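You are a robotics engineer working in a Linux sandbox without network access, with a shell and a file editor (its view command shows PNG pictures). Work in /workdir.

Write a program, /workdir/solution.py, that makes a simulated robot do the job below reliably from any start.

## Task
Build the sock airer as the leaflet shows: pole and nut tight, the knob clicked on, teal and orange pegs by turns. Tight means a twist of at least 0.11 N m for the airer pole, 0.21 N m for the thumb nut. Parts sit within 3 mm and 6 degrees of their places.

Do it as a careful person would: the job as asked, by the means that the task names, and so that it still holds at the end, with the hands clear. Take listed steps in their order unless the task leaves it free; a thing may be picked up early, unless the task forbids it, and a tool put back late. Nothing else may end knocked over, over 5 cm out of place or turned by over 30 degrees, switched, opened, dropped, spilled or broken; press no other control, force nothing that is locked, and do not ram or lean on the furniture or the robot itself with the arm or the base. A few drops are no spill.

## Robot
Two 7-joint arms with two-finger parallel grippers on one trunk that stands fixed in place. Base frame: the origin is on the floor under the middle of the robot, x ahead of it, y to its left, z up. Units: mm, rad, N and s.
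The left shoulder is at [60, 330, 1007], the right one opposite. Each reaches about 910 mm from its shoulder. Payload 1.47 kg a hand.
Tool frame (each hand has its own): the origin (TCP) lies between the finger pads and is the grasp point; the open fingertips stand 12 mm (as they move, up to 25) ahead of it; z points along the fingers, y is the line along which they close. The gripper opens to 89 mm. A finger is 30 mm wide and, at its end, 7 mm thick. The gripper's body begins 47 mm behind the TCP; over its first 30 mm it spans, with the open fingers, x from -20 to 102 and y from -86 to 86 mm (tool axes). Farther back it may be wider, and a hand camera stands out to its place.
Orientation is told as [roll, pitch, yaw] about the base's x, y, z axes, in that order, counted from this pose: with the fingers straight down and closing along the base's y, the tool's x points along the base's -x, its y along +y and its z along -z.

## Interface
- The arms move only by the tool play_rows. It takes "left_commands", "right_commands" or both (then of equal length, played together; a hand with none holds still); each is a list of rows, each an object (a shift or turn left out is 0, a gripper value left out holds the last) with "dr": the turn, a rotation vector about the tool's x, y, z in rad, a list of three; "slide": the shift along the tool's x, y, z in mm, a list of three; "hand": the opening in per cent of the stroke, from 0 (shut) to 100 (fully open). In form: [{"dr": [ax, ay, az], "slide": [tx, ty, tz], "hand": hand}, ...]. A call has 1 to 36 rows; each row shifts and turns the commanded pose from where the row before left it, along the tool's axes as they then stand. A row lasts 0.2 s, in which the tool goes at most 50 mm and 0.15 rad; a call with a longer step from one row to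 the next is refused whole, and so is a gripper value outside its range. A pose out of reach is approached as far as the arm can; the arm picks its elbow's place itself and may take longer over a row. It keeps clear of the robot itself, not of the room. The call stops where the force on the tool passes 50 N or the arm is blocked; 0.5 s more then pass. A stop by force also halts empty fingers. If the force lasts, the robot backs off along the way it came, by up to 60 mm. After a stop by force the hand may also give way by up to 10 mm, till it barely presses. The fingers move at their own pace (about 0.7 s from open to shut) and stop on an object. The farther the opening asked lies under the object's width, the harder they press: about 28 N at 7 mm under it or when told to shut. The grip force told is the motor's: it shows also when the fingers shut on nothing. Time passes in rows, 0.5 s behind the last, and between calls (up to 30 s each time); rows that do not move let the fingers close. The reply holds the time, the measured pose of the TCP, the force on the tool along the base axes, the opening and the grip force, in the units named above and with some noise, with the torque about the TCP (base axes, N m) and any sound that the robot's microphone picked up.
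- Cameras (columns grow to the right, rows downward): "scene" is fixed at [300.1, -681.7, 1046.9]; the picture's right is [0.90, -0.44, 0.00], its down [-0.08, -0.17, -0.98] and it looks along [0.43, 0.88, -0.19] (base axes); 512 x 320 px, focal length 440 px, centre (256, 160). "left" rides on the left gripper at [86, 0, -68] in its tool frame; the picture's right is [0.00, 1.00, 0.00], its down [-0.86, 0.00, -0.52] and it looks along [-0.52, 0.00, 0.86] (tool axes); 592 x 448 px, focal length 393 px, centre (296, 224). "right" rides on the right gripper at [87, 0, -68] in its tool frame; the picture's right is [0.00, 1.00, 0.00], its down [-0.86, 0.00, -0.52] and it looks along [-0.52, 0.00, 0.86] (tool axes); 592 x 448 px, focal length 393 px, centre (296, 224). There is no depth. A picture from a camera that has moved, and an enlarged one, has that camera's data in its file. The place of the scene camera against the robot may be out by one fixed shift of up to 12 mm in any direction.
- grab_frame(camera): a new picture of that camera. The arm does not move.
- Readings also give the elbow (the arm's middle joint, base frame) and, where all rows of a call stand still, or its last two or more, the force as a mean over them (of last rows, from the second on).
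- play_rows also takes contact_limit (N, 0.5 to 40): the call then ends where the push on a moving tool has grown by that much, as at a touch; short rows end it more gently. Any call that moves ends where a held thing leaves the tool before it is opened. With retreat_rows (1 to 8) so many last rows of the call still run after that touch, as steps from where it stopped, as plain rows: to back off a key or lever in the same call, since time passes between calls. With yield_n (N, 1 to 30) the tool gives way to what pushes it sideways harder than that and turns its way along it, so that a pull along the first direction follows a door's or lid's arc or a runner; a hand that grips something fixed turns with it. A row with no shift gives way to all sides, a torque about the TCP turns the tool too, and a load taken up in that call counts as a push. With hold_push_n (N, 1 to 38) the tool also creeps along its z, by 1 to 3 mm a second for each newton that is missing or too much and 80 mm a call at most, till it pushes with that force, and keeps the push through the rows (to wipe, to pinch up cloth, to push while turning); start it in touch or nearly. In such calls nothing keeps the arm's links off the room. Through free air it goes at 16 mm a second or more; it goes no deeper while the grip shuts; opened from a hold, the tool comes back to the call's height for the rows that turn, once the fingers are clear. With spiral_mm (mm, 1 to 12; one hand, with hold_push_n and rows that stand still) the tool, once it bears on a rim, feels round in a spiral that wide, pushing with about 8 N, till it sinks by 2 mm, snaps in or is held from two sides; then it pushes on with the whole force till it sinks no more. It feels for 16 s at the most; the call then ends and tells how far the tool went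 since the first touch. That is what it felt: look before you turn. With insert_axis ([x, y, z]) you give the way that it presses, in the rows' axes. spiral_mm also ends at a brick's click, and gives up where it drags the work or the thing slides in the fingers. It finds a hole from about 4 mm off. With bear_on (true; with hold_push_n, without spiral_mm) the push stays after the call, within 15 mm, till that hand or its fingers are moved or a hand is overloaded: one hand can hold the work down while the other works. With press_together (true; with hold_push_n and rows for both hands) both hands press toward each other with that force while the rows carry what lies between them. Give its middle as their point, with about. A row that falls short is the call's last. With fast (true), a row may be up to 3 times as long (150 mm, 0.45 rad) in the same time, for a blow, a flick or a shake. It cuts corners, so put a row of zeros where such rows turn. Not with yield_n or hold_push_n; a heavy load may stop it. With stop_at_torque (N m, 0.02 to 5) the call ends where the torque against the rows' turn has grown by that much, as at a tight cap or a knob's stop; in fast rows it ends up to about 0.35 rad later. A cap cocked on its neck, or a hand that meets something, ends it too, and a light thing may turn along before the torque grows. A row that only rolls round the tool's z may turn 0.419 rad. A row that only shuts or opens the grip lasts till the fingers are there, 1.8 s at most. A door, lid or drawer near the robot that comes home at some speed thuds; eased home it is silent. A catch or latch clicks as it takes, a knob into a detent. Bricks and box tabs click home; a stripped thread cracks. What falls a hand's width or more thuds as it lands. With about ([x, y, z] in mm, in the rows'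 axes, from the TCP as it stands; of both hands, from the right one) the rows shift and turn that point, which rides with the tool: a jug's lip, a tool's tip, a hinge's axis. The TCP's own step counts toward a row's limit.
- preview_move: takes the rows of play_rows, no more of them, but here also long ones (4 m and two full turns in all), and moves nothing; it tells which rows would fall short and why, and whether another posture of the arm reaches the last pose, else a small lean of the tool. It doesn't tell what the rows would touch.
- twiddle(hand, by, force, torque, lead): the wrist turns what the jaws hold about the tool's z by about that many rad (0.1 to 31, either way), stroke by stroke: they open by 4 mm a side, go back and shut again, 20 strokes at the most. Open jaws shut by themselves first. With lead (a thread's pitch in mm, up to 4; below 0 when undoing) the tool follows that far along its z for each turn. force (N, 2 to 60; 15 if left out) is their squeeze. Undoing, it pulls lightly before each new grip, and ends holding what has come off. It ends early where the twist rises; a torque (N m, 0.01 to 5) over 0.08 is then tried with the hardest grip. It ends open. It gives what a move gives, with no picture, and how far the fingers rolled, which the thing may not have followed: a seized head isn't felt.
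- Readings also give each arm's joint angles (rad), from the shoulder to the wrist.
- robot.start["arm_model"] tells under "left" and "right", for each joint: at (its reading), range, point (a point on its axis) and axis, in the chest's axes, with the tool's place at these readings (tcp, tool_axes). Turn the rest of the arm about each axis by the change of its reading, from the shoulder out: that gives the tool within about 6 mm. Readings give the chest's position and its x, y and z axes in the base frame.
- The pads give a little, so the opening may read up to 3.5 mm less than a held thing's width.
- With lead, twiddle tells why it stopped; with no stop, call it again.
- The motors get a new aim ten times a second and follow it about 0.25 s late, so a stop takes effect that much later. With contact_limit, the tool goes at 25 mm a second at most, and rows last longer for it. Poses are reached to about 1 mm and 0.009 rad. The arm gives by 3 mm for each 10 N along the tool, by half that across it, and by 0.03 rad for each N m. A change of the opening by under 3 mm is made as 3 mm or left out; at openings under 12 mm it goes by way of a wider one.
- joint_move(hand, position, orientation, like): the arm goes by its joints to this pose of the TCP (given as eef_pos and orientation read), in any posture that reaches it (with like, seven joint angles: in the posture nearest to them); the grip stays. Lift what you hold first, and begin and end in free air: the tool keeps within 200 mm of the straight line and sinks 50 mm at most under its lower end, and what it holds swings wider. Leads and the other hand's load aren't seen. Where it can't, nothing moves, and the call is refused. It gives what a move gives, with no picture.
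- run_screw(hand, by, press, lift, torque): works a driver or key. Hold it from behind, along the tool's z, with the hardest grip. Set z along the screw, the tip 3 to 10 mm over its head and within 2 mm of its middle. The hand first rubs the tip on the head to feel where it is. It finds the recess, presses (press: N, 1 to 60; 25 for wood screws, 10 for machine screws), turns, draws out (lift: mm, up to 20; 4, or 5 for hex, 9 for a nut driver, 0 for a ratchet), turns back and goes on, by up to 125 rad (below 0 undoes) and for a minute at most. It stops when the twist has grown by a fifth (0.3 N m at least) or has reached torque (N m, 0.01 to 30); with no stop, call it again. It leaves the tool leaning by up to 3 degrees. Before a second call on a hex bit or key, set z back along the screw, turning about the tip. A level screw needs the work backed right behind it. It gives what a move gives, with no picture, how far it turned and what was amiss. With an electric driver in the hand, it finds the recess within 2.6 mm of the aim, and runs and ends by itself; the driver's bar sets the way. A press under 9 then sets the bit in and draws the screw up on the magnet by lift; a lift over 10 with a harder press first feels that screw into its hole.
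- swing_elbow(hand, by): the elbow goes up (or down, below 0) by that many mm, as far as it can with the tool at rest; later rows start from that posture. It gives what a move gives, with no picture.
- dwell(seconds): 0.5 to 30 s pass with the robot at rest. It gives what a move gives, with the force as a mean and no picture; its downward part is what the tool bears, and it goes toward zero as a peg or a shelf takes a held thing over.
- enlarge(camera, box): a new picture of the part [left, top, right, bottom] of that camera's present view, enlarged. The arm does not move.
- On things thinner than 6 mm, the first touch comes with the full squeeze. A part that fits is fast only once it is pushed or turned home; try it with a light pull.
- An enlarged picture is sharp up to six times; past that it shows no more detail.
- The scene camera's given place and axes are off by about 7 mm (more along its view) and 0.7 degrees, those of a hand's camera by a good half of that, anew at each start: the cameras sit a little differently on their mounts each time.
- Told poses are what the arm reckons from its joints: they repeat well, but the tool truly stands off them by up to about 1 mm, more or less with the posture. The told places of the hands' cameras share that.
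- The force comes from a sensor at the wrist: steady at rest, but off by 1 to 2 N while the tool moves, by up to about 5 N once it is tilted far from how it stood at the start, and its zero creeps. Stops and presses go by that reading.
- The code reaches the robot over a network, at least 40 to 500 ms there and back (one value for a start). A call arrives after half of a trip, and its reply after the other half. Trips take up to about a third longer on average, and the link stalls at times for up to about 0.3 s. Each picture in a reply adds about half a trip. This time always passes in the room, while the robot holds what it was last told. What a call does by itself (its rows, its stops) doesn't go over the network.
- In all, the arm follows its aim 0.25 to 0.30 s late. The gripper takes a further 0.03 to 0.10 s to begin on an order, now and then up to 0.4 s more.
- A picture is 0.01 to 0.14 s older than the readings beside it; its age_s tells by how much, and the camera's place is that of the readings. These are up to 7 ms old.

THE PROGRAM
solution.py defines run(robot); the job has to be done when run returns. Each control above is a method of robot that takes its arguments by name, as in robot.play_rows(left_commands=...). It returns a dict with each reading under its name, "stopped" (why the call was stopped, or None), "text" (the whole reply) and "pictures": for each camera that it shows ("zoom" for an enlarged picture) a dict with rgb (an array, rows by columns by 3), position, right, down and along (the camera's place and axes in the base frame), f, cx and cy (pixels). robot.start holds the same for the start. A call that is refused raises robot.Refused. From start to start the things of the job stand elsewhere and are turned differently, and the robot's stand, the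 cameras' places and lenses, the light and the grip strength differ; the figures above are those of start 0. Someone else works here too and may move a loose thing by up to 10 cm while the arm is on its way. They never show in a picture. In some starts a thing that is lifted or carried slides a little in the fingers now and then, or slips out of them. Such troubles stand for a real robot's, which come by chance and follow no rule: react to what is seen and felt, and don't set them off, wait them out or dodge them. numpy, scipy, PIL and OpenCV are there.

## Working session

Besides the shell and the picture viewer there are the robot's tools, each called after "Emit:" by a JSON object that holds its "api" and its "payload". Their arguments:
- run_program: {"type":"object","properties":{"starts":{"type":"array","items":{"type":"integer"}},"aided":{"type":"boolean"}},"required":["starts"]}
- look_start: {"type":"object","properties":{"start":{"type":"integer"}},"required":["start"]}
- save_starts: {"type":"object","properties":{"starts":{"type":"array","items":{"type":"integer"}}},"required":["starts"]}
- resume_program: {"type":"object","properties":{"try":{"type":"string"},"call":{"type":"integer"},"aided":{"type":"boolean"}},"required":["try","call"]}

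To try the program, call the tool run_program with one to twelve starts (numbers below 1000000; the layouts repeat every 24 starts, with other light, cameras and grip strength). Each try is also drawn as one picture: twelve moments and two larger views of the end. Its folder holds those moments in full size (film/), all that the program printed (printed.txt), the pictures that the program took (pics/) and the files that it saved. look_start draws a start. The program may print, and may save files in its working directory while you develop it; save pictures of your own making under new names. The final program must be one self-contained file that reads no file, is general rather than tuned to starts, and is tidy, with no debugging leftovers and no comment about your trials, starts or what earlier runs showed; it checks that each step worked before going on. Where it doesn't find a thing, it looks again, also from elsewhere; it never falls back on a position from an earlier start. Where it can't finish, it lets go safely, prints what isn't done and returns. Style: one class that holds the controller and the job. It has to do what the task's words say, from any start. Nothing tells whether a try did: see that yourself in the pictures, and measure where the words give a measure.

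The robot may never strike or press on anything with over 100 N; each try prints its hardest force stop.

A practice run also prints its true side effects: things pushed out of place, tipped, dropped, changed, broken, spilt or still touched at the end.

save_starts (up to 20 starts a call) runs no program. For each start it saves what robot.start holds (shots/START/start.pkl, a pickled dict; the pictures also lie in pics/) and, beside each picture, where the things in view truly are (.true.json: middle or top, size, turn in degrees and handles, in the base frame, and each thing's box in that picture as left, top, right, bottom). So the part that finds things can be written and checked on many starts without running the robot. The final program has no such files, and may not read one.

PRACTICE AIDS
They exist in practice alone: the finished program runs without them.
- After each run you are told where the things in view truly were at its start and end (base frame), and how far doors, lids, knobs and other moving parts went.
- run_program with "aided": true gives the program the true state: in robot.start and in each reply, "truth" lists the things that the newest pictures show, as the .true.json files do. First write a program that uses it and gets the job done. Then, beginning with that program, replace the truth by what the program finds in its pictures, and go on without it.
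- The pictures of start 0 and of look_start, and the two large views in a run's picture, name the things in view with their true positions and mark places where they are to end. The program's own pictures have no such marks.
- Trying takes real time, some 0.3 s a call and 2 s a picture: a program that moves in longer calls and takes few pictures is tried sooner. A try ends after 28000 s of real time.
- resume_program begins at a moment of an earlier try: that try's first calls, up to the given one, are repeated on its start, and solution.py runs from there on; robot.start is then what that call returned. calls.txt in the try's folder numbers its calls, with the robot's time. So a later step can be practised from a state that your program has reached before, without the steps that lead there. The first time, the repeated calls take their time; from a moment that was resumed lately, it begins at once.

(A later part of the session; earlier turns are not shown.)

```bash
cd /workdir && sed -n 265,350p dev/p2_vision.py
```

```text
def direction_map(view, blur):
    """Edge directions as doubled angles, of length near 1 on clear edges and near 0 elsewhere."""
    key = round(blur, 1)
    if key not in view.maps:
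        logs = cv2.GaussianBlur(np.log(view.image + 10), (0, 0), blur)
        gx, gy = (cv2.Sobel(logs, cv2.CV_32F, *order, scale=(blur + 0.8) / 8) for order in ((1, 0), (0, 1)))
        xx, yy, xy = (gx * gx).sum(2), (gy * gy).sum(2), (gx * gy).sum(2)
        view.maps[key] = np.dstack([xx - yy, 2 * xy]) / (xx + yy + 0.07 ** 2)[..., None]
    return view.maps[key]


def match(view, template, places, axes, step):
    """How well the template's edges are seen at each of the poses."""
    size = pixel_size(view, places.mean(0) + axes[0] @ template[:, :3].mean(0))
    field = direction_map(view, max(0.6, 0.55 * step / size))
    scores = []
    for start in range(0, len(places), 2000):
        turn, shift = axes[start:start + 2000].transpose(0, 2, 1), places[start:start + 2000, None]
        at = project(view, template[:, :3] @ turn + shift)
        t = unit(project(view, (template[:, :3] + 0.1 * template[:, 3:6]) @ turn + shift) - at)
        seen = sample(field, at)
        scores.append(np.mean(seen[..., 0] * (t[..., 1] ** 2 - t[..., 0] ** 2) - seen[..., 1] * 2 * t[..., 0] * t[..., 1], 1))
    return np.concatenate(scores)


def grid_around(centre, half, step):
    half = np.broadcast_to(half, 2)
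    x, y = np.meshgrid(*(np.arange(-np.floor(h / step), np.floor(h / step) + 0.5) * step for h in half))
    return np.asarray(centre, float) + np.c_[x.ravel(), y.ravel(), np.zeros(x.size)]


def spot(view, kind, centre, half, step=2.0, least=0.45):
    """Upright parts of that kind around centre and at its height, best first, as (score, place, yaw)."""
    part = PARTS[kind]
    places = grid_around(centre, half, step)
    colour = colour_map(view, part.colour)
    places = places[sample(colour, project(view, places[:, None] + part.paint[:2])).max(1) > 0.3]
    if kind in ("arm", "hub"):
        yaws = np.arange(0, 2 * np.pi, 0.04) if kind == "arm" else np.arange(0, np.pi / 3, 0.07)
        paint = part.paint @ yawed(yaws).transpose(0, 2, 1)
        painted = np.array([sample(colour, project(view, places[:, None] + points)).mean(1) for points in paint])
        turn, index = np.nonzero(painted > (0.85 if kind == "arm" else 0.55))
        places, angles, painted = places[index], yaws[turn], painted[turn, index]
    else:
        painted = sample(colour, project(view, places[:, None] + part.paint)).mean(1)
        places, painted = places[painted > 0.55], painted[painted > 0.55]
        angles = np.arctan2(*(view.position - places).T[1::-1])
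    if not len(places):
        return []
    scores = match(view, part.template, places, yawed(angles), step) * np.minimum(painted + 0.2, 1)
    found = []
    while scores.max() >= least and len(found) < part.count + 4:
        best = int(scores.argmax())
        found.append((float(scores[best]), places[best], float(angles[best])))
        scores = np.where(np.linalg.norm(places - places[best], axis=1) < 17, -1, scores)
    return found


def arm_yaws(view, centre, least):
    """The directions in which fitted arms are seen round centre, with at least that score."""
    yaws = np.linspace(0, 2 * np.pi, 720, endpoint=False)
    template = arm_outline()[arm_outline()[:, 0] > 12]
    scores = match(view, template, centre + SOCKET_RADIUS * yawed(yaws)[:, :, 0], yawed(yaws), 2.5).reshape(6, -1)
    best = np.square(np.maximum(scores, 0)).sum(0).argmax()
    return yaws.reshape(6, -1)[scores[:, best] > least, best]


def find_edges(view, outline, reach):
    """For each sample of an outline, the picture's edge within reach (mm) of it."""
    points = outline[:, :3]
    at = project(view, points)
    along = unit(project(view, points + 0.05 * outline[:, 3:6]) - at)
    across = np.c_[along[:, 1], -along[:, 0]]
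    across *= np.where(np.sum(across * (project(view, points + 0.05 * outline[:, 6:9]) - at), 1) < 0, -1, 1)[:, None]
    size = ((points - view.position) @ view.axes[:, 2]) / view.focal
    span = max(2.5, reach / np.median(size))
    offsets = np.arange(-np.ceil(span) - 4, np.ceil(span) + 4.1, 0.5)
    lines = at[:, None] + across[:, None] * offsets[:, None]
    profile = np.mean([sample(view.image, lines + k * along[:, None]) for k in (-1.5, 0, 1.5)], axis=0)
    slope = 2 * gaussian_filter1d(profile, 1.6, axis=1, order=1)
    strength = np.linalg.norm(slope, axis=2) / np.sqrt(3) * (outline[:, 9:] * slope.sum(2) >= 0)
    peak = (strength >= np.roll(strength, 1, 1)) & (strength >= np.roll(strength, -1, 1)) & (np.abs(offsets) <= span)
    best = np.clip((strength * peak * (1 - 0.6 * (offsets / span) ** 2)).argmax(1), 1, len(offsets) - 2)
    rows = np.arange(len(best))
    a, b, c = (strength[rows, best + k] for k in (-1, 0, 1))
    offset = offsets[best] + 0.5 * np.clip(0.5 * (a - c) / np.minimum(a - 2 * b + c, -1e-6), -1, 1)
```

```bash
cd /workdir && cat dev/p3_control.py
```

```text
# ---------------------------------------------------------------- the controller and the job

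def new_thing(kind, place, axes, state="loose"):
    """state: loose (upright, as laid out), stray (lying anyhow), held or fitted.

    A held thing also has its hand, its width, its offset and turn in the tool's axes, the place it came from
    (home), and whether the hand holds it as it has to for fitting it (ready).
    """
    return SimpleNamespace(kind=kind, place=np.array(place, float), axes=axes, state=state)


def cloud_of(thing):
    return PARTS[thing.kind].shell @ thing.axes.T + thing.place


def eye_of(arm):
    return arm.place + ARM_LENGTH * arm.axes[:, 0]


def supports_under(things):
    """The pieces of the rack, the block and the tray, each with points on its top, placed by the parts on them."""
    pieces = []
    for kinds, boxes in SUPPORTS.items():
        group = [thing for kind in kinds for thing in things if thing.kind == kind and thing.state == "loose"]
        if len(group) > 2:
            centre = np.mean([thing.place for thing in group], axis=0)
            row = np.linalg.svd([thing.place - centre for thing in group])[2][0]
            ahead = -group[0].axes[:, 1] if "arm" in kinds else group[0].place - centre
            axes = yawed(bearing(row * np.sign(row @ ahead)))
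            pieces += [SimpleNamespace(body=(centre, axes, np.array([(x, y, z)], float)), thin=y[1] - y[0] < 20,
                                       cloud=box_cloud([(x, y, (z[1], z[1]))], 8) @ axes.T + centre) for x, y, z in boxes]
    return pieces


class AirerBuilder:
    """Drives both arms through the leaflet's steps. A step that goes wrong raises RuntimeError and is tried anew."""

    def __init__(self, robot):
        self.robot = robot
        self.readings = dict(robot.start)
        chest = np.array(self.readings["chest position"], float)
        self.shoulder = {hand: chest + robot.start["arm_model"][hand]["point"][1] for hand in HANDS}
        self.aim = {hand: self.pose(hand)[1] for hand in HANDS}
        self.camera = {hand: self.camera_on_tool(hand) for hand in HANDS}
        self.mount = {hand: np.zeros(6) for hand in HANDS}
        self.things, self.supports = [], []
        self.held = None
        self.misses = Counter()
        self.clicked = False

    # ------------------------------------------------------------ readings

    def call(self, control, **arguments):
        reply = getattr(self.robot, control)(**arguments)
        self.readings.update(reply)
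        self.clicked |= "snap" in reply["text"] or "click" in reply["text"]
        if self.held is not None:
            position, axes = self.pose(self.held.hand)
            self.held.place, self.held.axes = position + axes @ self.held.offset, axes @ self.held.turn
            if self.width(self.held.hand) < self.held.width - 3.0:
                lost, self.held = self.held, None
                raise self.missed(lost, f"the {lost.kind} slipped out of the fingers", 2)
        if "leant on" in reply["text"]:
            raise RuntimeError("an arm brushed against something")
        return reply

    def missed(self, thing, why, weight=1):
        """Forgets a thing that got away. From two misses on, parts of its kind at new places are looked at closely."""
        self.things = [other for other in self.things if other is not thing]
        self.misses[thing.kind] += weight
        return RuntimeError(why)

    def pose(self, hand):
        angles = self.readings[f"{hand}_orientation"]
        return np.array(self.readings[f"{hand}_eef_pos"], float), Rotation.from_euler("xyz", angles).as_matrix() @ TOLD_ZERO

    def width(self, hand):
        return float(self.readings[f"{hand}_grip_width"])

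    def radial(self, hand, point):
        return bearing(point - self.shoulder[hand])

    def spare(self, hand, position, axes):
        return spare_reach(self.shoulder[hand], position, axes)

    def find(self, kind, state):
        return [thing for thing in self.things if thing.kind == kind and thing.state == state]

    # ------------------------------------------------------------ moving

    def follow(self, hand, poses, still=0, opening=None, **options):
        """Plays rows through the poses, counted from the measured position. Tells whether it got through."""
        position = self.pose(hand)[0]
        for start in range(0, len(poses), 32):
            rows, aim = [], self.aim[hand]
            for next_position, next_axes in poses[start:start + 32]:
                slide, turn = np.round(aim.T @ (next_position - position), 1), np.round(rotvec(aim.T @ next_axes), 3)
                rows.append({"slide": slide.tolist(), "dr": turn.tolist()})
                position, aim = position + aim @ slide, aim @ rot(turn)
            if opening is not None:
                rows[0]["hand"] = min(100.0, 100 * opening / STROKE)
            self.aim[hand] = aim
            reply = self.call("play_rows", **{f"{hand}_commands": rows + [{"slide": [0, 0, 0]}] * still}, **options)
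            if np.linalg.norm(rotvec(aim.T @ self.pose(hand)[1])) > 0.016:
                self.aim[hand] = self.pose(hand)[1]
            if reply["stopped"]:
                return False
        return True

    def glide(self, hand, position, axes=None, pace=20.0, **options):
        """A straight move of pace mm a row."""
        start, aim = self.pose(hand)[0], self.aim[hand]
        turn = np.zeros(3) if axes is None else rotvec(axes @ aim.T)
        count = int(max(np.linalg.norm(position - start) / pace, np.linalg.norm(turn) / 0.08)) + 1
        shares = np.arange(1, count + 1) / count
        return self.follow(hand, [(start + s * (position - start), rot(s * turn) @ aim) for s in shares], **options)

    def shift(self, hand, step, pace=15.0, **options):
        position, axes = self.pose(hand)
        return self.glide(hand, within_reach(self.shoulder[hand], position + step, axes, 2.0), pace=pace, **options)

    def settle(self, hand, position, axes, point=np.zeros(3), tolerance=0.6):
        """Goes to a pose in free air, and corrects until a point given in the tool's axes is over its place."""
        self.glide(hand, position, axes, still=2)
        for _ in range(3):
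            reached, reached_axes = self.pose(hand)
            error = position + axes @ point - reached - reached_axes @ point
            if np.hypot(*error[:2]) < tolerance and abs(error[2]) < 0.9:
                return
            self.shift(hand, error, still=2)
        if np.linalg.norm(error) > 2.5:
            raise RuntimeError(f"the {hand} hand doesn't reach its place")

    def grip(self, hand, opening):
        self.call("play_rows", **{f"{hand}_commands": [{"hand": min(100.0, 100 * opening / STROKE)}]})

    def clouds(self, without=None):
        things = [cloud_of(thing) for thing in self.things if thing.state != "held" and thing is not without]
        return things + [support.cloud for support in self.supports]

    def bodies(self, without=None):
        """What is known to be there, each as a colour that it may be mistaken by, and (origin, axes, boxes)."""
        things = [(PARTS[t.kind].colour, (t.place, t.axes, PARTS[t.kind].boxes)) for t in self.things if t is not without]
        return things + [("wood" if support.thin else None, support.body) for support in self.supports]

    def hand_body(self, hand):
        return *self.pose(hand), gripper_boxes(self.width(hand))

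    def gaps(self, hand, poses, width, clouds, load=None):
        """How near the hand (with its load) comes to each cloud of points in any of the poses."""
        gaps = np.full(len(clouds), 99.0)
        if not clouds:
            return gaps
        points, firsts = np.vstack(clouds), np.cumsum([0] + [len(cloud) for cloud in clouds[:-1]])
        boxes = gripper_boxes(width)
        for position, axes in poses:
            bodies = [(position, axes, boxes)]
            if load is not None:
                bodies.append((position + axes @ load.offset, axes @ load.turn, PARTS[load.kind].boxes))
            near = (points[:, 2] > min(lowest(*body) for body in bodies) - 30) & (
                np.linalg.norm(points - position + 100 * axes[:, 2], axis=1) < 300)
            distances = forearm_gaps(points, self.shoulder[hand], position, axes)
            distances[near] = np.min([distances[near]] + [box_gaps(points[near], *body) for body in bodies], 0)
            gaps = np.minimum(gaps, np.minimum.reduceat(distances, firsts))
        return gaps

    def route(self, hand, position, axes, height):
        """Poses that lead up to the height, across and down, with the wrist's roll kept inside its range."""
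        start = self.pose(hand)[0]
        (heading, lean), (last_heading, last_lean) = heading_and_lean(self.aim[hand]), heading_and_lean(axes)
        veer = wrap(self.radial(hand, position) - self.radial(hand, start))
        turn = veer + wrap(last_heading - self.radial(hand, position)) - wrap(heading - self.radial(hand, start))
        corners = [np.r_[start, heading, lean], np.r_[level(start, height), heading, lean],
                   np.r_[level(position, height), heading + turn, last_lean], np.r_[position, heading + turn, last_lean]]
        pace = 35.0 if self.held is None else 25.0
        poses = []
        for a, b in zip(corners, corners[1:]):
            count = max(np.linalg.norm((b - a)[:3]) / pace, (abs(b[3] - a[3]) + np.linalg.norm((b - a)[4:])) / 0.11)
            if count > 0.02:
                for share in np.interp(np.arange(1, int(count) + 3), [0, 1, int(count) + 1, int(count) + 2],
                                       np.array([0, 0.5, int(count) + 0.5, int(count) + 1]) / (int(count) + 1)):
                    x = a + share * (b - a)
                    tool = yawed(x[3]) @ rot(x[4:]) @ FINGERS_DOWN
                    poses.append((within_reach(self.shoulder[hand], x[:3], tool, 2.0), tool))
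        return poses

    def travel(self, hand, position, axes, opening=None):
        """Takes the hand to a pose over the lowest route that clears everything; the other hand makes room first."""
        if self.held is None or self.held.hand == hand:
            self.park(OTHER[hand])
        self.cross(hand, position, axes, opening)
        if self.wound(hand) > (1.3 if self.held is None else 2.4):
            self.park(hand)
            self.cross(hand, position, axes, opening)

    def cross(self, hand, position, axes, opening=None):
        position = within_reach(self.shoulder[hand], position, axes, 2.0)
        load = self.held if self.held is not None and self.held.hand == hand else None
        width, clouds = max(self.width(hand), opening or 0.0), self.clouds()
        if self.held is not None and load is None:
            clouds.append(cloud_of(self.held))
        other, other_axes, boxes = self.hand_body(OTHER[hand])
        clouds.append(box_cloud(boxes, 30) @ other_axes.T + other)
        ends = self.gaps(hand, [self.pose(hand), (position, axes)], width, clouds, load)
        best = None
        for height in max(self.pose(hand)[0][2], position[2]) + np.arange(0, 330, 30):
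            poses = self.route(hand, position, axes, height)
            lack = np.max(np.minimum(ends - 3, 25) - self.gaps(hand, poses, width, clouds, load), initial=0.0)
            if best is None or lack < best[0] - 1:
                best = lack, poses
            if lack <= 0:
                break
        if not self.follow(hand, best[1], still=2, opening=opening):
            raise RuntimeError(f"the {hand} hand was stopped on its way")

    def parking(self, hand):
        side = np.sign(self.shoulder[hand][1])
        return np.array([540.0, 30 + 530 * side, 1080.0]), attitude(0.4 * side, 0.1)

    def wound(self, hand):
        """How far the upper arm or the forearm has rolled out of the plain posture."""
        angles = self.readings[f"{hand}_joint angles"]
        return max(abs(angles[2]), abs(angles[4]) / 1.5)

    def park(self, hand):
        if np.linalg.norm(self.pose(hand)[0] - self.parking(hand)[0]) > 40:
            self.cross(hand, *self.parking(hand))
            if self.wound(hand) > 0.6:
                self.unwind(hand)

    def unwind(self, hand):
        """Parks the arm in its plain posture, with the camera on the far side of the hand."""
        position, axes = self.parking(hand)
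        for lift in (0, 15, 30):
            with suppress(self.robot.Refused):
                self.call("joint_move", hand=hand, position=(position + lift * UP).tolist(), like=PLAIN_POSTURE,
                          orientation=Rotation.from_matrix(axes @ TOLD_ZERO).as_euler("xyz").tolist())
                self.aim[hand] = axes
                return

    # ------------------------------------------------------------ looking

    def camera_on_tool(self, hand):
        view, (position, axes) = make_view(self.robot.start["pictures"][hand], np.zeros(6)), self.pose(hand)
        return SimpleNamespace(position=axes.T @ (view.position - position), axes=axes.T @ view.axes, focal=view.focal,
                               centre=view.centre, size=np.array(view.image.shape[1::-1], float))

    def look(self, hand, centre=None, radius=None):
        """A picture from the hand's camera, enlarged to what lies within radius of centre where these are given."""
        told, mount, (position, axes, boxes) = self.camera[hand], self.mount[hand], self.hand_body(hand)
        if centre is None:
            return make_view(self.call("grab_frame", camera=hand)["pictures"][hand], mount, (position, axes, boxes[:9]))
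        camera = SimpleNamespace(position=position + axes @ (told.position + told.axes @ mount[:3]),
                                 axes=axes @ told.axes @ rot(mount[3:]), focal=told.focal, centre=told.centre)
        half = told.size / 2 * np.clip(2 * radius / abs(pixel_size(camera, centre)) / told.size[1], 1 / 6, 1)
        middle = np.clip(project(camera, centre), half, told.size - half)
        box = [int(round(value)) for value in np.r_[middle - half, middle + half]]
        return make_view(self.call("enlarge", camera=hand, box=box)["pictures"]["zoom"], mount, (position, axes, boxes[:9]))

    def measure(self, hand, thing, focus, radius, search, spread, frame=UPRIGHT, pivot=None):
        """Looks closely at a thing's point focus, and fits the thing's pose to that picture."""
        view = self.look(hand, thing.place + thing.axes @ focus, radius)
        bodies = [body for _, body in self.bodies(thing) if apart(body[0], thing.place) < 200]
        return fit([view], thing.kind, thing.place, thing.axes, search, spread, frame, pivot, bodies)

    def sight(self, hand, thing, search=8.0, focus=None, radius=None):
        """Corrects the place of a thing that stands upright. Tells whether it was seen."""
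        part = PARTS[thing.kind]
        if focus is None:
            focus = np.array([48.0, 0, ARM_HEIGHT]) if thing.kind == "arm" else 0.7 * part.height * UP
            radius = search + (62.0 if thing.kind == "arm" else part.radius + 0.15 * part.height + 3)
        turn = {"arm": 0.08, "hub": 0.5}.get(thing.kind, 0.0)
        give = 2.0 if (thing.kind, thing.state) == ("arm", "fitted") else 0.0
        found = self.measure(hand, thing, focus, radius, [search, search, 0, 0, 0, turn], [20, 20, give, 0, 0, 2 * turn],
                             pivot=thing.place + thing.axes @ focus)
        if found.support >= 0.5:
            thing.place, thing.axes = level(found.place, thing.place[2]), found.axes
        return found.support >= 0.5

    def sight_held(self):
        """Measures how the held thing lies in the fingers; it may have slid or swung between the pads."""
        thing, part = self.held, PARTS[self.held.kind]
        position, axes = self.pose(thing.hand)
        focus, radius = {"arm": ([12.0, 0, 20], 32.0), "pole": (160.0 * UP, 24.0)}.get(
            thing.kind, (0.7 * part.height * UP, part.radius + 0.15 * part.height + 3))
        for slack in (1.0, 3.0):
            found = self.measure(thing.hand, thing, np.array(focus), radius + 5 * (slack - 1),
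                                 slack * np.array([4, 1 / slack, 4, 0, 0.1, 0]), slack * np.array([3, 1, 3, 0.01, 0.05, 0]),
                                 axes, position + (tip_ahead(part.width) - 6) * axes[:, 2])
            if found.support >= (0.72 if thing.kind == "pole" else 0.5):
                thing.place, thing.axes = found.place, found.axes
                thing.offset, thing.turn = axes.T @ (found.place - position), axes.T @ found.axes
                return True
        return False

    def survey(self):
        """Finds all loose parts, from further viewpoints too while any is missing."""
        viewpoints = [("left", (620, 130, 1150), -0.3, LOOK_DOWN), ("left", (640, 380, 1160), 0.0, LOOK_DOWN),
                      ("right", (650, -50, 1160), 0.2, 0.6), ("right", (690, -170, 1090), 0.3, 0.9)]
        further = [("right", (660, -200, 1120), 0.0, LOOK_DOWN), ("right", (560, -40, 1100), 0.5, 0.8),
                   ("left", (700, 480, 1090), 0.1, LOOK_DOWN), ("left", (700, 220, 1140), -0.2, 0.8)]
        views, hits, known = [], [], [thing for thing in self.things if thing.state == "loose"]
        for count, (hand, eye, heading, lean) in enumerate(viewpoints + further, 1):
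            axes = attitude(heading, lean)
            self.travel(hand, eye - axes @ self.camera[hand].position, axes, STROKE)
            views.append(self.look(hand))
            hits += [(kind, *hit) for kind, part in PARTS.items() if self.wanted(kind)
                     for hit in spot(views[-1], kind, level((690, 130), part.rest), (260, 540))]
            if count >= len(viewpoints):
                leads = self.take_stock(hits, known)
                if not any(map(self.missing, PARTS)):
                    return
        for kind in PARTS if all(mount.any() for mount in self.mount.values()) else ():
            self.search(kind, views, [middle for other, middle in leads if other == kind])

    def wanted(self, kind):
        return PARTS[kind].count - len(self.find(kind, "fitted")) - len(self.find(kind, "held"))

    def missing(self, kind):
        return PARTS[kind].count > sum(thing.kind == kind for thing in self.things)

    def take_stock(self, hits, known):
        """Replaces the loose things by the best supported hits that don't overlap. Gives the hits that are in doubt."""
        self.things = [thing for thing in self.things if thing.state in ("fitted", "held")]
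        weighed, leads = [], []
        for kind, score, place, yaw in hits:
            agreeing = sum(hit[1] for hit in hits if hit[0] == kind and apart(hit[2], place) < 12) - score
            weighed.append((score + 0.15 * agreeing, new_thing(kind, place, yawed(yaw))))
        for weight, thing in sorted(weighed, key=lambda pair: -pair[0]):
            middle = thing.place + thing.axes @ PARTS[thing.kind].paint.mean(0)
            taken = any(np.min(np.linalg.norm(cloud_of(other) - middle, axis=1)) < 16 for other in self.things)
            if weight > 0.62 and not taken and self.missing(thing.kind):
                unmoved = any(old.kind == thing.kind and apart(old.place, thing.place) < 7 for old in known)
                if unmoved or self.misses[thing.kind] < 2 or thing.kind == "foot":
                    self.things.append(thing)
                else:
                    leads.append((thing.kind, thing.place + thing.axes @ middle_of(thing.kind)))
        return leads

    def loose(self, kind):
        """The parts of that kind that are still to be taken."""
        if not self.find(kind, "loose") + self.find(kind, "stray"):
            raise RuntimeError(f"no loose {kind} is to be seen")
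        return self.find(kind, "loose") + self.find(kind, "stray")

    def calibrate(self, hand):
        """Finds how the hand's camera truly sits, from views of the hub from several sides."""
        hub = self.loose("hub")[0]
        top, radial = hub.place + HUB_HEIGHT * UP, self.radial(hand, hub.place)
        self.mount[hand] = np.zeros(6)
        sightings = []
        for distance, roll, lean, aside in ((190, 0, 0.7, 0), (110, 0, 0.5, 0), (110, 1.5, 0.5, 0), (110, -1.5, 0.5, 0),
                                            (85, -0.3, 0.35, 0.4)):
            axes = attitude(radial + roll, lean, radial + aside)
            position = top - distance * axes[:, 2]
            while self.gaps(hand, [(position, axes)], STROKE, self.clouds()).min() < 25:
                position = position - 10 * axes[:, 2]
            self.travel(hand, position, axes, STROKE)
            self.call("dwell", seconds=0.6)
            view = self.look(hand, top, 52.0)
            hits = spot(view, "hub", hub.place, 30, 1.5, 0.3)
            if hits:
                found = fit([view], "hub", hits[0][1], yawed(hits[0][2]), [2, 2, 16, 0, 0, 0], [9, 9, 30, 0.02, 0.02, 0.2],
                            np.c_[view.axes[:, 0], np.cross(unit(view.position - top), view.axes[:, 0]),
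                                  unit(view.position - top)], hits[0][1] + HUB_HEIGHT * UP)
                sightings += [found] if found.support > 0.7 else []
        mount, misfit = fit_mount(sightings) if len(sightings) >= 4 else (None, np.inf)
        if misfit > 0.5:
            raise RuntimeError(f"the {hand} camera's views of the hub don't agree")
        self.mount[hand] = mount
```

```bash
cd /workdir && cat dev/p4_take.py
```

```text
    # ------------------------------------------------------------ taking and placing

    def strain(self, hand, positions, axes):
        """The cost of the arm's stretch and the wrist's roll at those positions; infinite where they are too much."""
        spare = min(self.spare(hand, position, axes) for position in positions)
        roll = abs(wrap(heading_and_lean(axes)[0] - self.radial(hand, positions[0])))
        return np.inf if spare < 3 or roll > 2.95 else (max(45 - spare, 0) / 20) ** 2 + (roll / 0.8) ** 2

    def crowding(self, hand, positions, axes, width, clouds, load=None):
        """The cost of how near the hand comes to things at those positions."""
        gaps = self.gaps(hand, [(position, axes) for position in positions], width, clouds, load)
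        return np.sum((np.maximum(14 - gaps, 0) / 4) ** 2) + 50 * np.sum(np.maximum(3 - gaps, 0))

    def awkwardness(self, hand, position, axes, width, clouds, rise):
        """The cost of bringing the hand straight down to a pose from rise above it."""
        strain = self.strain(hand, [position, position + rise * UP], axes)
        column = position + np.outer((0, 25, 55, 100), UP)
        return strain if strain == np.inf else strain + self.crowding(hand, column, axes, width, clouds)

    def pick_pose(self, hand, thing, lean):
        """The least awkward pose in which to take a thing that is about upright, as (cost, position, axes)."""
        part, (offset, turn) = PARTS[thing.kind], grasp(thing.kind, lean)
        if thing.kind == "arm":
            pivot = level((offset[0], 0), part.bite + 5)
            rolls = [rot([roll, 0, 0]) for roll in np.arange(-0.25, 0.26, 0.05)]
            options = [(100 * np.sum(rotvec(roll) ** 2), thing.place + thing.axes @ (pivot + roll @ (offset - pivot)),
                        thing.axes @ roll @ turn) for roll in rolls]
        else:
            frames = rot(swing(UP, thing.axes[:, 2])) @ yawed(self.radial(hand, thing.place) + np.arange(-1.5, 1.51, 0.15))
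            options = [(0.0, thing.place + frame @ offset, frame @ turn) for frame in frames]
        clouds = [cloud for cloud in self.clouds(thing) if cloud[:, 2].max() > cloud_of(thing)[:, 2].min() + part.bite]
        boxes = gripper_boxes(part.width + part.play)
        return min(((cost + self.awkwardness(hand, position, axes, part.width + part.play, clouds, 25)
                     + 50 * max(TABLE + 1 - lowest(position, axes, boxes), 0), position, axes)
                    for cost, position, axes in options), key=lambda option: option[0])

    def put_pose(self, hand, kind, offset, turn, goal, yaws=None, rise=30.0):
        """The least awkward way to set down a part that the tool holds at offset and turn, as (cost, part's yaw)."""
        if yaws is None:
            yaws = self.radial(hand, goal) - heading_and_lean(turn)[0] + np.arange(-1.5, 1.51, 0.15)
        clouds = [cloud for cloud in self.clouds() if apart(cloud.mean(0), goal) > 3 or kind == "arm"]
        return min((self.awkwardness(hand, goal + yawed(yaw) @ offset, yawed(yaw) @ turn, PARTS[kind].width + 8, clouds, rise),
                    yaw) for yaw in yaws)

    def ways(self, kind, goal, rise=30.0):
        """The hands and leans with which a part can be set down at goal, as (cost, (hand, lean))."""
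        if kind == "arm":
            return [(0.0, ("left", 0.0))]
        return [(1.5 * rank + 6 * self.misses[kind, hand, lean]
                 + self.put_pose(hand, kind, *grasp(kind, lean), goal, None, rise)[0], (hand, lean))
                for rank, lean in enumerate(PARTS[kind].leans) for hand in HANDS]

    def plan(self, things, ways):
        """Chooses one of the upright things and one of the ways to take it by, as (cost, (hand, thing, lean))."""
        return cheapest([(cost, (hand, thing, lean)) for cost, (hand, lean) in ways for thing in things if thing.axes[2, 2] > 0.9],
                        lambda option: self.pick_pose(*option)[0])

    def take(self, hand, thing, lean):
        """Looks at the thing from close by, grips it and lifts it clear."""
        part = PARTS[thing.kind]
        _, position, axes = self.pick_pose(hand, thing, lean)
        expected, laid_out = thing.place, thing.state == "loose"
        self.misses[thing.kind, hand, lean] += 1
        self.travel(hand, position + 75 * UP, axes, STROKE)
        if not self.sight(hand, thing) or apart(thing.place, expected) > 9:
            raise self.missed(thing, f"the {thing.kind} isn't where it was")
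        _, position, axes = self.pick_pose(hand, thing, lean)
        self.grip(hand, part.width + part.play)
        clear = min(part.height - part.bite + 8, 25.0)
        self.settle(hand, position + clear * UP, axes, tolerance=0.8)
        self.close_on(hand, thing, position, part.width, part.play, UP)
        self.misses[thing.kind, hand, lean] -= 1
        if thing.kind == "arm":
            self.hold(hand, thing, *grasp("arm", 0.0))
        thing.ready, thing.home = True, thing.place if laid_out else None
        self.shift(hand, {"foot": 12, "teal peg": 45, "orange peg": 45}.get(thing.kind, 28) * UP, 6.0)

    def close_on(self, hand, thing, position, width, play, back):
        """Feels the last way to the position, against the direction back, and grips the thing there."""
        self.shift(hand, (position - self.pose(hand)[0]) @ back * back, 3.0, contact_limit=5.0)
        if (self.pose(hand)[0] - position) @ back > 2.5:
            self.shift(hand, 40 * back)
            raise self.missed(thing, f"the fingers met something at the {thing.kind}")
        self.grip(hand, 0.0)
        if not width - 4 < self.width(hand) < width + 2:
            self.grip(hand, width + play)
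            self.shift(hand, 40 * back)
            raise self.missed(thing, f"the fingers missed the {thing.kind}")
        position, axes = self.pose(hand)
        self.hold(hand, thing, thing.axes.T @ (position - thing.place), thing.axes.T @ axes)

    def hold(self, hand, thing, offset, turn):
        """Notes that the hand has the thing, with the tool at offset and turn in the thing's axes."""
        thing.state, thing.hand, thing.width, self.held = "held", hand, self.width(hand), thing
        thing.offset, thing.turn = -turn.T @ offset, turn.T

    def grasp_now(self):
        """The tool's position and axes in the held thing's axes."""
        return -self.held.turn.T @ self.held.offset, self.held.turn.T

    def fetch(self, kind, goal, rise=30.0):
        """Gets a part of that kind into a hand, held such that it can be fitted at goal. Returns it and the hand."""
        if self.held is not None and self.held.kind != kind:
            self.put_back()
        ways = self.ways(kind, goal, rise)
        for _ in range(9):
            if self.held is None:
                self.pick_up(self.loose(kind), ways, goal)
            elif self.held.ready:
                return self.held, self.held.hand
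            elif not self.hand_over(ways):
                self.lay_down()
        raise RuntimeError(f"the {kind} can't be got the right way up")

    def pick_up(self, things, ways, goal):
        """Takes one of the things; strays go first, as they may lie on others, and arms go from the airer outward."""
        for stray in (thing for thing in things if thing.state == "stray"):
            cost, plan = self.plan([stray], ways)
            if cost < 45:
                return self.take(*plan)
            if self.snatch(stray, ways):
                return None
        things = sorted((thing for thing in things if thing.state == "loose"), key=lambda thing: apart(thing.place, goal))
        plan = self.plan(things[:1] if things and things[0].kind == "arm" else things, ways)[1]
        if plan is not None:
            return self.take(*plan)
        if not (things and self.snatch(things[0], ways)):
            raise RuntimeError("no hand can get at the part")
        return None

    def let_go(self, hand, opening, state="loose", rise=45.0):
        if self.held is not None:
            self.held.state, self.held = state, None
        self.grip(hand, opening)
        self.shift(hand, rise * UP, 8.0)

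    def carrying_pose(self, place, yaw):
        """The tool's pose that has the held thing upright at that place and yaw."""
        axes = yawed(yaw) @ self.held.turn.T
        return place - axes @ self.held.offset, axes

    def lower(self, height, pace=1.5, limit=6.0):
        """Lowers the held thing straight down to the height, or until it touches. Tells how far above it is."""
        self.shift(self.held.hand, (height - 2.0 - self.held.place[2]) * UP, pace, contact_limit=limit)
        return self.held.place[2] - height

    def insert(self, goal, yaw, entry, slack=1.5):
        """Lines the held thing up over goal and lowers it from the height entry, feeling round where it catches."""
        thing, hand = self.held, self.held.hand
        self.glide(hand, *self.carrying_pose(level(goal, max(entry + 4, thing.place[2])), yaw))
        self.settle(hand, *self.carrying_pose(level(goal, entry + 3), yaw), thing.offset)
        nudges = [toward(k * 0.8 * np.pi) for k in range(5)]
        while self.lower(goal[2]) > slack:
            if not nudges:
                raise RuntimeError(f"the {thing.kind} doesn't go home")
            self.shift(hand, 2 * UP)
            self.shift(hand, level(goal + nudges.pop(0) - thing.place, 0))

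    def hover(self, goal, entry, back, yaws=None):
        """Brings the held thing over and a little behind goal, where the camera sees both, and measures its grip."""
        thing, hand = self.held, self.held.hand
        cost, yaw = self.put_pose(hand, thing.kind, *self.grasp_now(), goal, yaws, entry - goal[2] + 5)
        position, axes = self.carrying_pose(level(goal, entry + (20 if thing.kind == "arm" else 10)), yaw)
        for further in (0, 20, 40) if cost < np.inf else ():
            self.travel(hand, position - (back + further) * toward(heading_and_lean(axes)[0]) + further * UP, axes)
            self.call("dwell", seconds=0.6)
            if self.sight_held():
                return yaw
        thing.ready = False
        raise RuntimeError(f"the {thing.kind} doesn't lie well in the fingers")

    def sight_airer(self, hand, kind, thing=None):
        """Measures the fitted part that the next one goes on or into, and moves the whole airer along with it."""
        thing = thing or self.find(kind, "fitted")[0]
        before = thing.place
        focus, radius = {"foot": (28 * UP, 20.0), "pole": (176 * UP, 18.0), "hub": (HUB_HEIGHT * UP, 36.0),
                         "disc": (10 * UP, 32.0), "nut": (14 * UP, 22.0),
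                         "arm": (np.array([ARM_LENGTH - 8, 0, ARM_HEIGHT]), 30.0)}[kind]
        if not self.sight(hand, thing, 6.0, focus, radius):
            raise RuntimeError(f"the airer's {kind} isn't where it was")
        if kind != "arm":
            for other in self.things:
                if other.state == "fitted" and other is not thing:
                    other.place = other.place + thing.place - before
        return thing

    def site(self, kind):
        return level(self.find("foot", "fitted")[0].place, SEAT[kind])

    def set_down(self, place, state="loose"):
        thing, hand = self.held, self.held.hand
        yaw = self.put_pose(hand, thing.kind, *self.grasp_now(), place)[1]
        self.travel(hand, *self.carrying_pose(place + (12 if place[2] == TABLE else 40) * UP, yaw))
        self.lower(place[2] - 2)
        self.let_go(hand, PARTS[thing.kind].width + PARTS[thing.kind].play, state)
        thing.place, thing.axes = level(thing.place, place[2]), yawed(yaw)

    def put_back(self):
        """Puts the held thing back where it stood on the table or tray, or else on a clear spot."""
        if self.held is not None:
            if self.held.ready and self.held.home is not None:
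                self.set_down(self.held.home)
            else:
                self.lay_down()
```

```bash
cd /workdir && cat dev/p5_rescue.py
```

```text
    # ------------------------------------------------------------ parts that fell

    def search(self, kind, views, leads):
        """Looks for the missing parts of a kind, in any pose: at the leads, then wherever the views show their colour."""
        seeds = [grid_around((700, 100, z), (240, 620), 5) for z in range(745, 800, 7)]
        seeds += [grid_around(level(foot.place, z), 130, 5) for foot in self.find("foot", "fitted") for z in range(802, 950, 7)]
        seeds = np.vstack(seeds)
        for _ in range(6):
            if not self.missing(kind):
                return
            score, lead, _ = (1.0, leads.pop(0), None) if leads else seek(views, kind, seeds, self.bodies())[0]
            if score < 0.1:
                return
            self.locate(kind, lead)
            leads = [other for other in leads if apart(other, lead) > 25]
            seeds = seeds[np.linalg.norm(seeds - lead, axis=1) > 30]

    def look_round(self, target, radius):
        """Close pictures of a place, from the four sides that show it best."""
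        options, bodies, clouds = [], [body for _, body in self.bodies()], self.clouds()
        for hand in HANDS:
            radial, camera = self.radial(hand, target), self.camera[hand].position
            for rank, (tilt, side) in enumerate([(0, 0)] + [(0.6, side) for side in (0, 1.5, -1.5, 0.75, -0.75, 2.3, -2.3, 3.1)]):
                way = attitude(radial + side, tilt)[:, 2]
                axes = rot(swing(-UP, way)) @ attitude(radial, LOOK_DOWN)
                position = target - 240 * way - axes @ camera
                while self.gaps(hand, [(position, axes)], STROKE, clouds).min(initial=99) < 25:
                    position = position - 15 * way
                hidden = np.any([screened(position + axes @ camera, target + spots(12, 6), *body) for body in bodies], axis=0)
                cost = 8 * hidden.mean() + 0.3 * rank + apart(target, self.shoulder[hand]) / 100
                options.append((cost + max(10 - self.spare(hand, position, axes), 0) / 10, hand, way, position, axes))
        chosen = []
        for option in sorted(options, key=lambda option: option[0]):
            if len(chosen) < 4 and all(option[2] @ other[2] < 0.9 for other in chosen):
                chosen.append(option)
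        views = []
        for _, hand, _, position, axes in sorted(chosen, key=lambda option: option[1]):
            self.travel(hand, position, axes, STROKE)
            self.call("dwell", seconds=0.6)
            views.append(self.look(hand, target, radius))
        return views

    def locate(self, kind, lead):
        """Notes how a part of that kind lies near the lead, if one does."""
        part, known = PARTS[kind], self.bodies()
        views = self.look_round(lead, 35 + np.linalg.norm(part.shell - middle_of(kind), axis=1).max().clip(25, 90))
        seeds = np.vstack([grid_around(lead + z * UP, 30, 3) for z in range(-15, 16, 3)])
        found = fit_tumbled(views, kind, seek(views, kind, seeds, known), known)
        if found.support < 0.62 or found.count < 100:
            return
        thing = new_thing(kind, found.place, found.axes, "stray")
        if kind in TWO_FACED and thing.axes[2, 2] < 0:
            thing.place, thing.axes = thing.place + part.height * thing.axes[:, 2], thing.axes @ FINGERS_DOWN
        if thing.axes[2, 2] > 0.997:
            thing.axes = yawed(bearing(thing.axes[:, 0]))
        elif kind not in ("arm", "hub"):
            thing.axes = thing.axes @ yawed(bearing(thing.axes[2]))
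        above = cloud_of(thing)[:, 2].min() - TABLE
        thing.place = thing.place - (above if above < 1.5 else 0) * UP
        if self.find("foot", "fitted") and apart(thing.place, self.site(kind)) < 4 and abs(thing.place[2] - SEAT[kind]) < 10:
            thing.state = "fitted"
        self.things.append(thing)

    def taking_over(self, kind, giver, offset, turn, width, ways):
        """How the other hand best takes a part from a tool at offset and turn, as (cost, its own offset and turn)."""
        boxes = gripper_boxes(PARTS[kind].width + 20)
        points = box_cloud(gripper_boxes(width + 10), 14) @ turn.T + offset
        options = [(cost + 4 * (1 + turn[:, 2] @ spin @ axes[:, 2]), (spin @ position, spin @ axes))
                   for cost, (hand, lean) in ways if hand != giver and PARTS[kind].height + 80 * (kind == "arm") > 70
                   for position, axes in [grasp(kind, lean)] for spin in yawed(np.arange(1 if kind == "arm" else 8) * np.pi / 4)]

        def nearness(option):
            gap = min(box_gaps(points, option[0] - back * option[1][:, 2], option[1], boxes).min() for back in (0, 40))
            return np.inf if gap < 5 else (max(14 - gap, 0) / 3) ** 2

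        return cheapest([option for option in options if option[0] < 40], nearness)

    def snatch(self, thing, ways):
        """Picks a thing up as it lies, by a grip from which it can be handed over or turned. Tells whether there is one."""
        kind, own = thing.kind, cloud_of(thing)
        floor = max(TABLE, own[:, 2].min())
        clouds = [cloud[cloud[:, 2] > floor + 1.5] for cloud in self.clouds(thing) if cloud[:, 2].max() > floor + 1.5]
        receivers, fitting = {hand for cost, (hand, _) in ways if cost < 30}, grasp(kind, 0.0)[0]
        fitting[2] -= tip_ahead(PARTS[kind].width)
        options = []
        for cost, point, position, axes, width in pinches(thing, floor):
            held = thing.axes.T @ (position - thing.place), thing.axes.T @ axes
            laying = min(rest[0] for rest in rests(kind, *held, width))
            for hand in HANDS:
                passing = OTHER[hand] in receivers and np.linalg.norm(point - fitting) > 30
                grip = kind, hand, *np.round(np.r_[position / 25, axes[:, 0]])
                options.append((cost + self.strain(hand, [position, position - 100 * axes[:, 2]], axes) / 2 + 15 * self.misses[grip]
                                + (0 if passing else laying), (hand, position, axes, width, held, passing * laying, grip)))

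        def trouble(option):
            hand, position, axes, width, held, laying, _ = option
            if box_gaps(own, position, axes, gripper_boxes(width + 2)).min() < 0.3:
                return np.inf
            way = position - np.outer((0, 12, 30, 60, 100), axes[:, 2])
            load = SimpleNamespace(kind=kind, offset=-held[1].T @ held[0], turn=held[1].T)
            cost = self.crowding(hand, way, axes, width + 10, clouds)
            if cost < 100:
                cost += self.crowding(hand, way[-1] + np.outer((15, 60, 110, 160), UP), axes, width + 10, clouds, load)
            return cost + (min(laying, self.taking_over(kind, hand, *held, width, ways)[0]) if laying and cost < 100 else 0)

        cost, best = cheapest([option for option in options if option[0] < 60], trouble)
        if cost > 130:
            return False
        hand, position, axes, width, _, _, grip = best
        back = -axes[:, 2]
        self.misses[grip] += 1
        self.travel(hand, position + 100 * back, axes, width + 10)
        self.settle(hand, position + 20 * back, axes, tolerance=0.8)
        self.close_on(hand, thing, position, width, 10.0, back)
        thing.ready = False
        self.shift(hand, 12 * UP, 4.0)
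        self.shift(hand, 95 * back)
        return True

    def lay_down(self):
        """Lays the held thing on a clear spot that both hands reach, as nearly upright as it can, and sees how it lies."""
        thing, hand, (offset, turn) = self.held, self.held.hand, self.grasp_now()
        _, rest, height = min(rests(thing.kind, offset, turn, thing.width), key=lambda rest: rest[0])
        clouds, middle = self.clouds(), middle_of(thing.kind)
        others = np.vstack(clouds)[::3, :2]
        reach = np.outer((-1, 0, 1), [55, 0, 0] if thing.kind == "arm" else [0, 0, 70]) + middle
        options = []
        for spot_ in grid_around((610, -80, 0), (60, 220), 20):
            for axes in yawed(np.arange(12) * np.pi / 6) @ rest:
                place = level(spot_ - axes @ middle, height)
                room = np.linalg.norm(others[:, None] - (reach @ axes.T + place)[:, :2], axis=2).min(0)
                cost = np.sum((np.maximum(100 - room, 0) / 25) ** 2) + (max(590 - spot_[0], 0) / 20) ** 2 + sum(
                    (max(apart(spot_, self.shoulder[side]) - most, 0) / 40) ** 2 for side, most in zip(HANDS, (680, 580)))
                options.append((cost + self.strain(hand, [place + axes @ offset], axes @ turn) / 2, (place, axes)))
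        _, (place, axes) = cheapest(options, lambda option: self.crowding(
            hand, option[0] + option[1] @ offset + np.outer((0, 40, 100), UP), option[1] @ turn, thing.width + 14, clouds, thing))
        self.travel(hand, place + axes @ offset + 15 * UP, axes @ turn)
        self.lower(height + 1.5, limit=4.0)
        self.let_go(hand, thing.width + 14, rise=0.0)
        self.things.remove(thing)
        self.misses[thing.kind] += 2
        self.shift(hand, -50 * self.pose(hand)[1][:, 2] + 25 * UP, 8.0)
        self.locate(thing.kind, place + axes @ middle)

    def hand_over(self, ways):
        """Passes the held thing to the other hand, which takes it as it has to be fitted. Tells whether that can be."""
        thing, giver, taker = self.held, self.held.hand, OTHER[self.held.hand]
        taking = self.taking_over(thing.kind, giver, *self.grasp_now(), thing.width, ways)[1]
        if taking is None or self.misses[thing.kind, "hand over"] % 2:
            self.misses[thing.kind, "hand over"] = 0
            return False
        part, grasps, clouds = PARTS[thing.kind], {giver: self.grasp_now(), taker: taking}, self.clouds()
        chance, options = np.random.default_rng(0), []
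        for axes in Rotation.from_quat(chance.normal(size=(3000, 4))).as_matrix():
            place = chance.uniform((570, -100, 940), (630, 20, 1100)) - axes @ middle_of(thing.kind)
            cost = (place[2] - 940) / 100
            for hand, (offset, turn) in grasps.items():
                handy = unit([0.5, -0.6 * np.sign(self.shoulder[hand][1]), -0.6])
                cost += (np.arccos(handy @ axes @ turn[:, 2]) / 0.4) ** 2
            if cost < 25:
                options.append((cost + sum(self.strain(hand, [place + axes @ offset], axes @ turn) / 2
                                           for hand, (offset, turn) in grasps.items()), (place, axes)))
        _, (place, axes) = cheapest(options, lambda option: sum(
            self.crowding(hand, [option[0] + option[1] @ offset - 30 * UP], option[1] @ turn, 40.0, clouds)
            for hand, (offset, turn) in grasps.items()))
        self.misses[thing.kind, "hand over"] += 1
        self.travel(giver, place + axes @ grasps[giver][0], axes @ grasps[giver][1])

        def taker_pose(back):
            tool = thing.axes @ taking[1]
            return thing.place + thing.axes @ taking[0] - back * tool[:, 2], tool

        self.cross(taker, *taker_pose(80), STROKE)
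        self.call("dwell", seconds=0.6)
        position, tool, boxes = self.hand_body(giver)
        views = [self.look(hand, thing.place + thing.axes @ part.shell.mean(0), 70.0) for hand in HANDS]
        found = fit(views, thing.kind, thing.place, thing.axes, [5, 0, 5, 0, 0.15, 0], [4, 1.5, 4, 0.02, 0.1, 0.02], tool,
                    position + (tip_ahead(thing.width) - 5) * tool[:, 2], [(position, tool, boxes)], tumbled=True)
        if found.support > 0.5:
            self.hold(giver, thing, found.axes.T @ (position - found.place), found.axes.T @ tool)
        self.grip(taker, part.width + 20)
        self.settle(taker, *taker_pose(30))
        position, tool = taker_pose(0)
        arrived = self.shift(taker, position - self.pose(taker)[0], 3.0, contact_limit=5.0)
        if arrived:
            self.grip(taker, 0.0)
        if not (arrived and part.width - 4 < self.width(taker) < part.width + 3):
            self.grip(taker, part.width + 20)
            self.shift(taker, -80 * tool[:, 2])
            self.park(taker)
            return False
        width = thing.width
        self.hold(taker, thing, *taking)
        thing.ready, thing.home, self.misses[thing.kind, "hand over"] = True, None, 0
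        self.grip(giver, width + 14)
        self.shift(giver, -90 * self.pose(giver)[1][:, 2], 10.0)
        self.park(giver)
        return True
```

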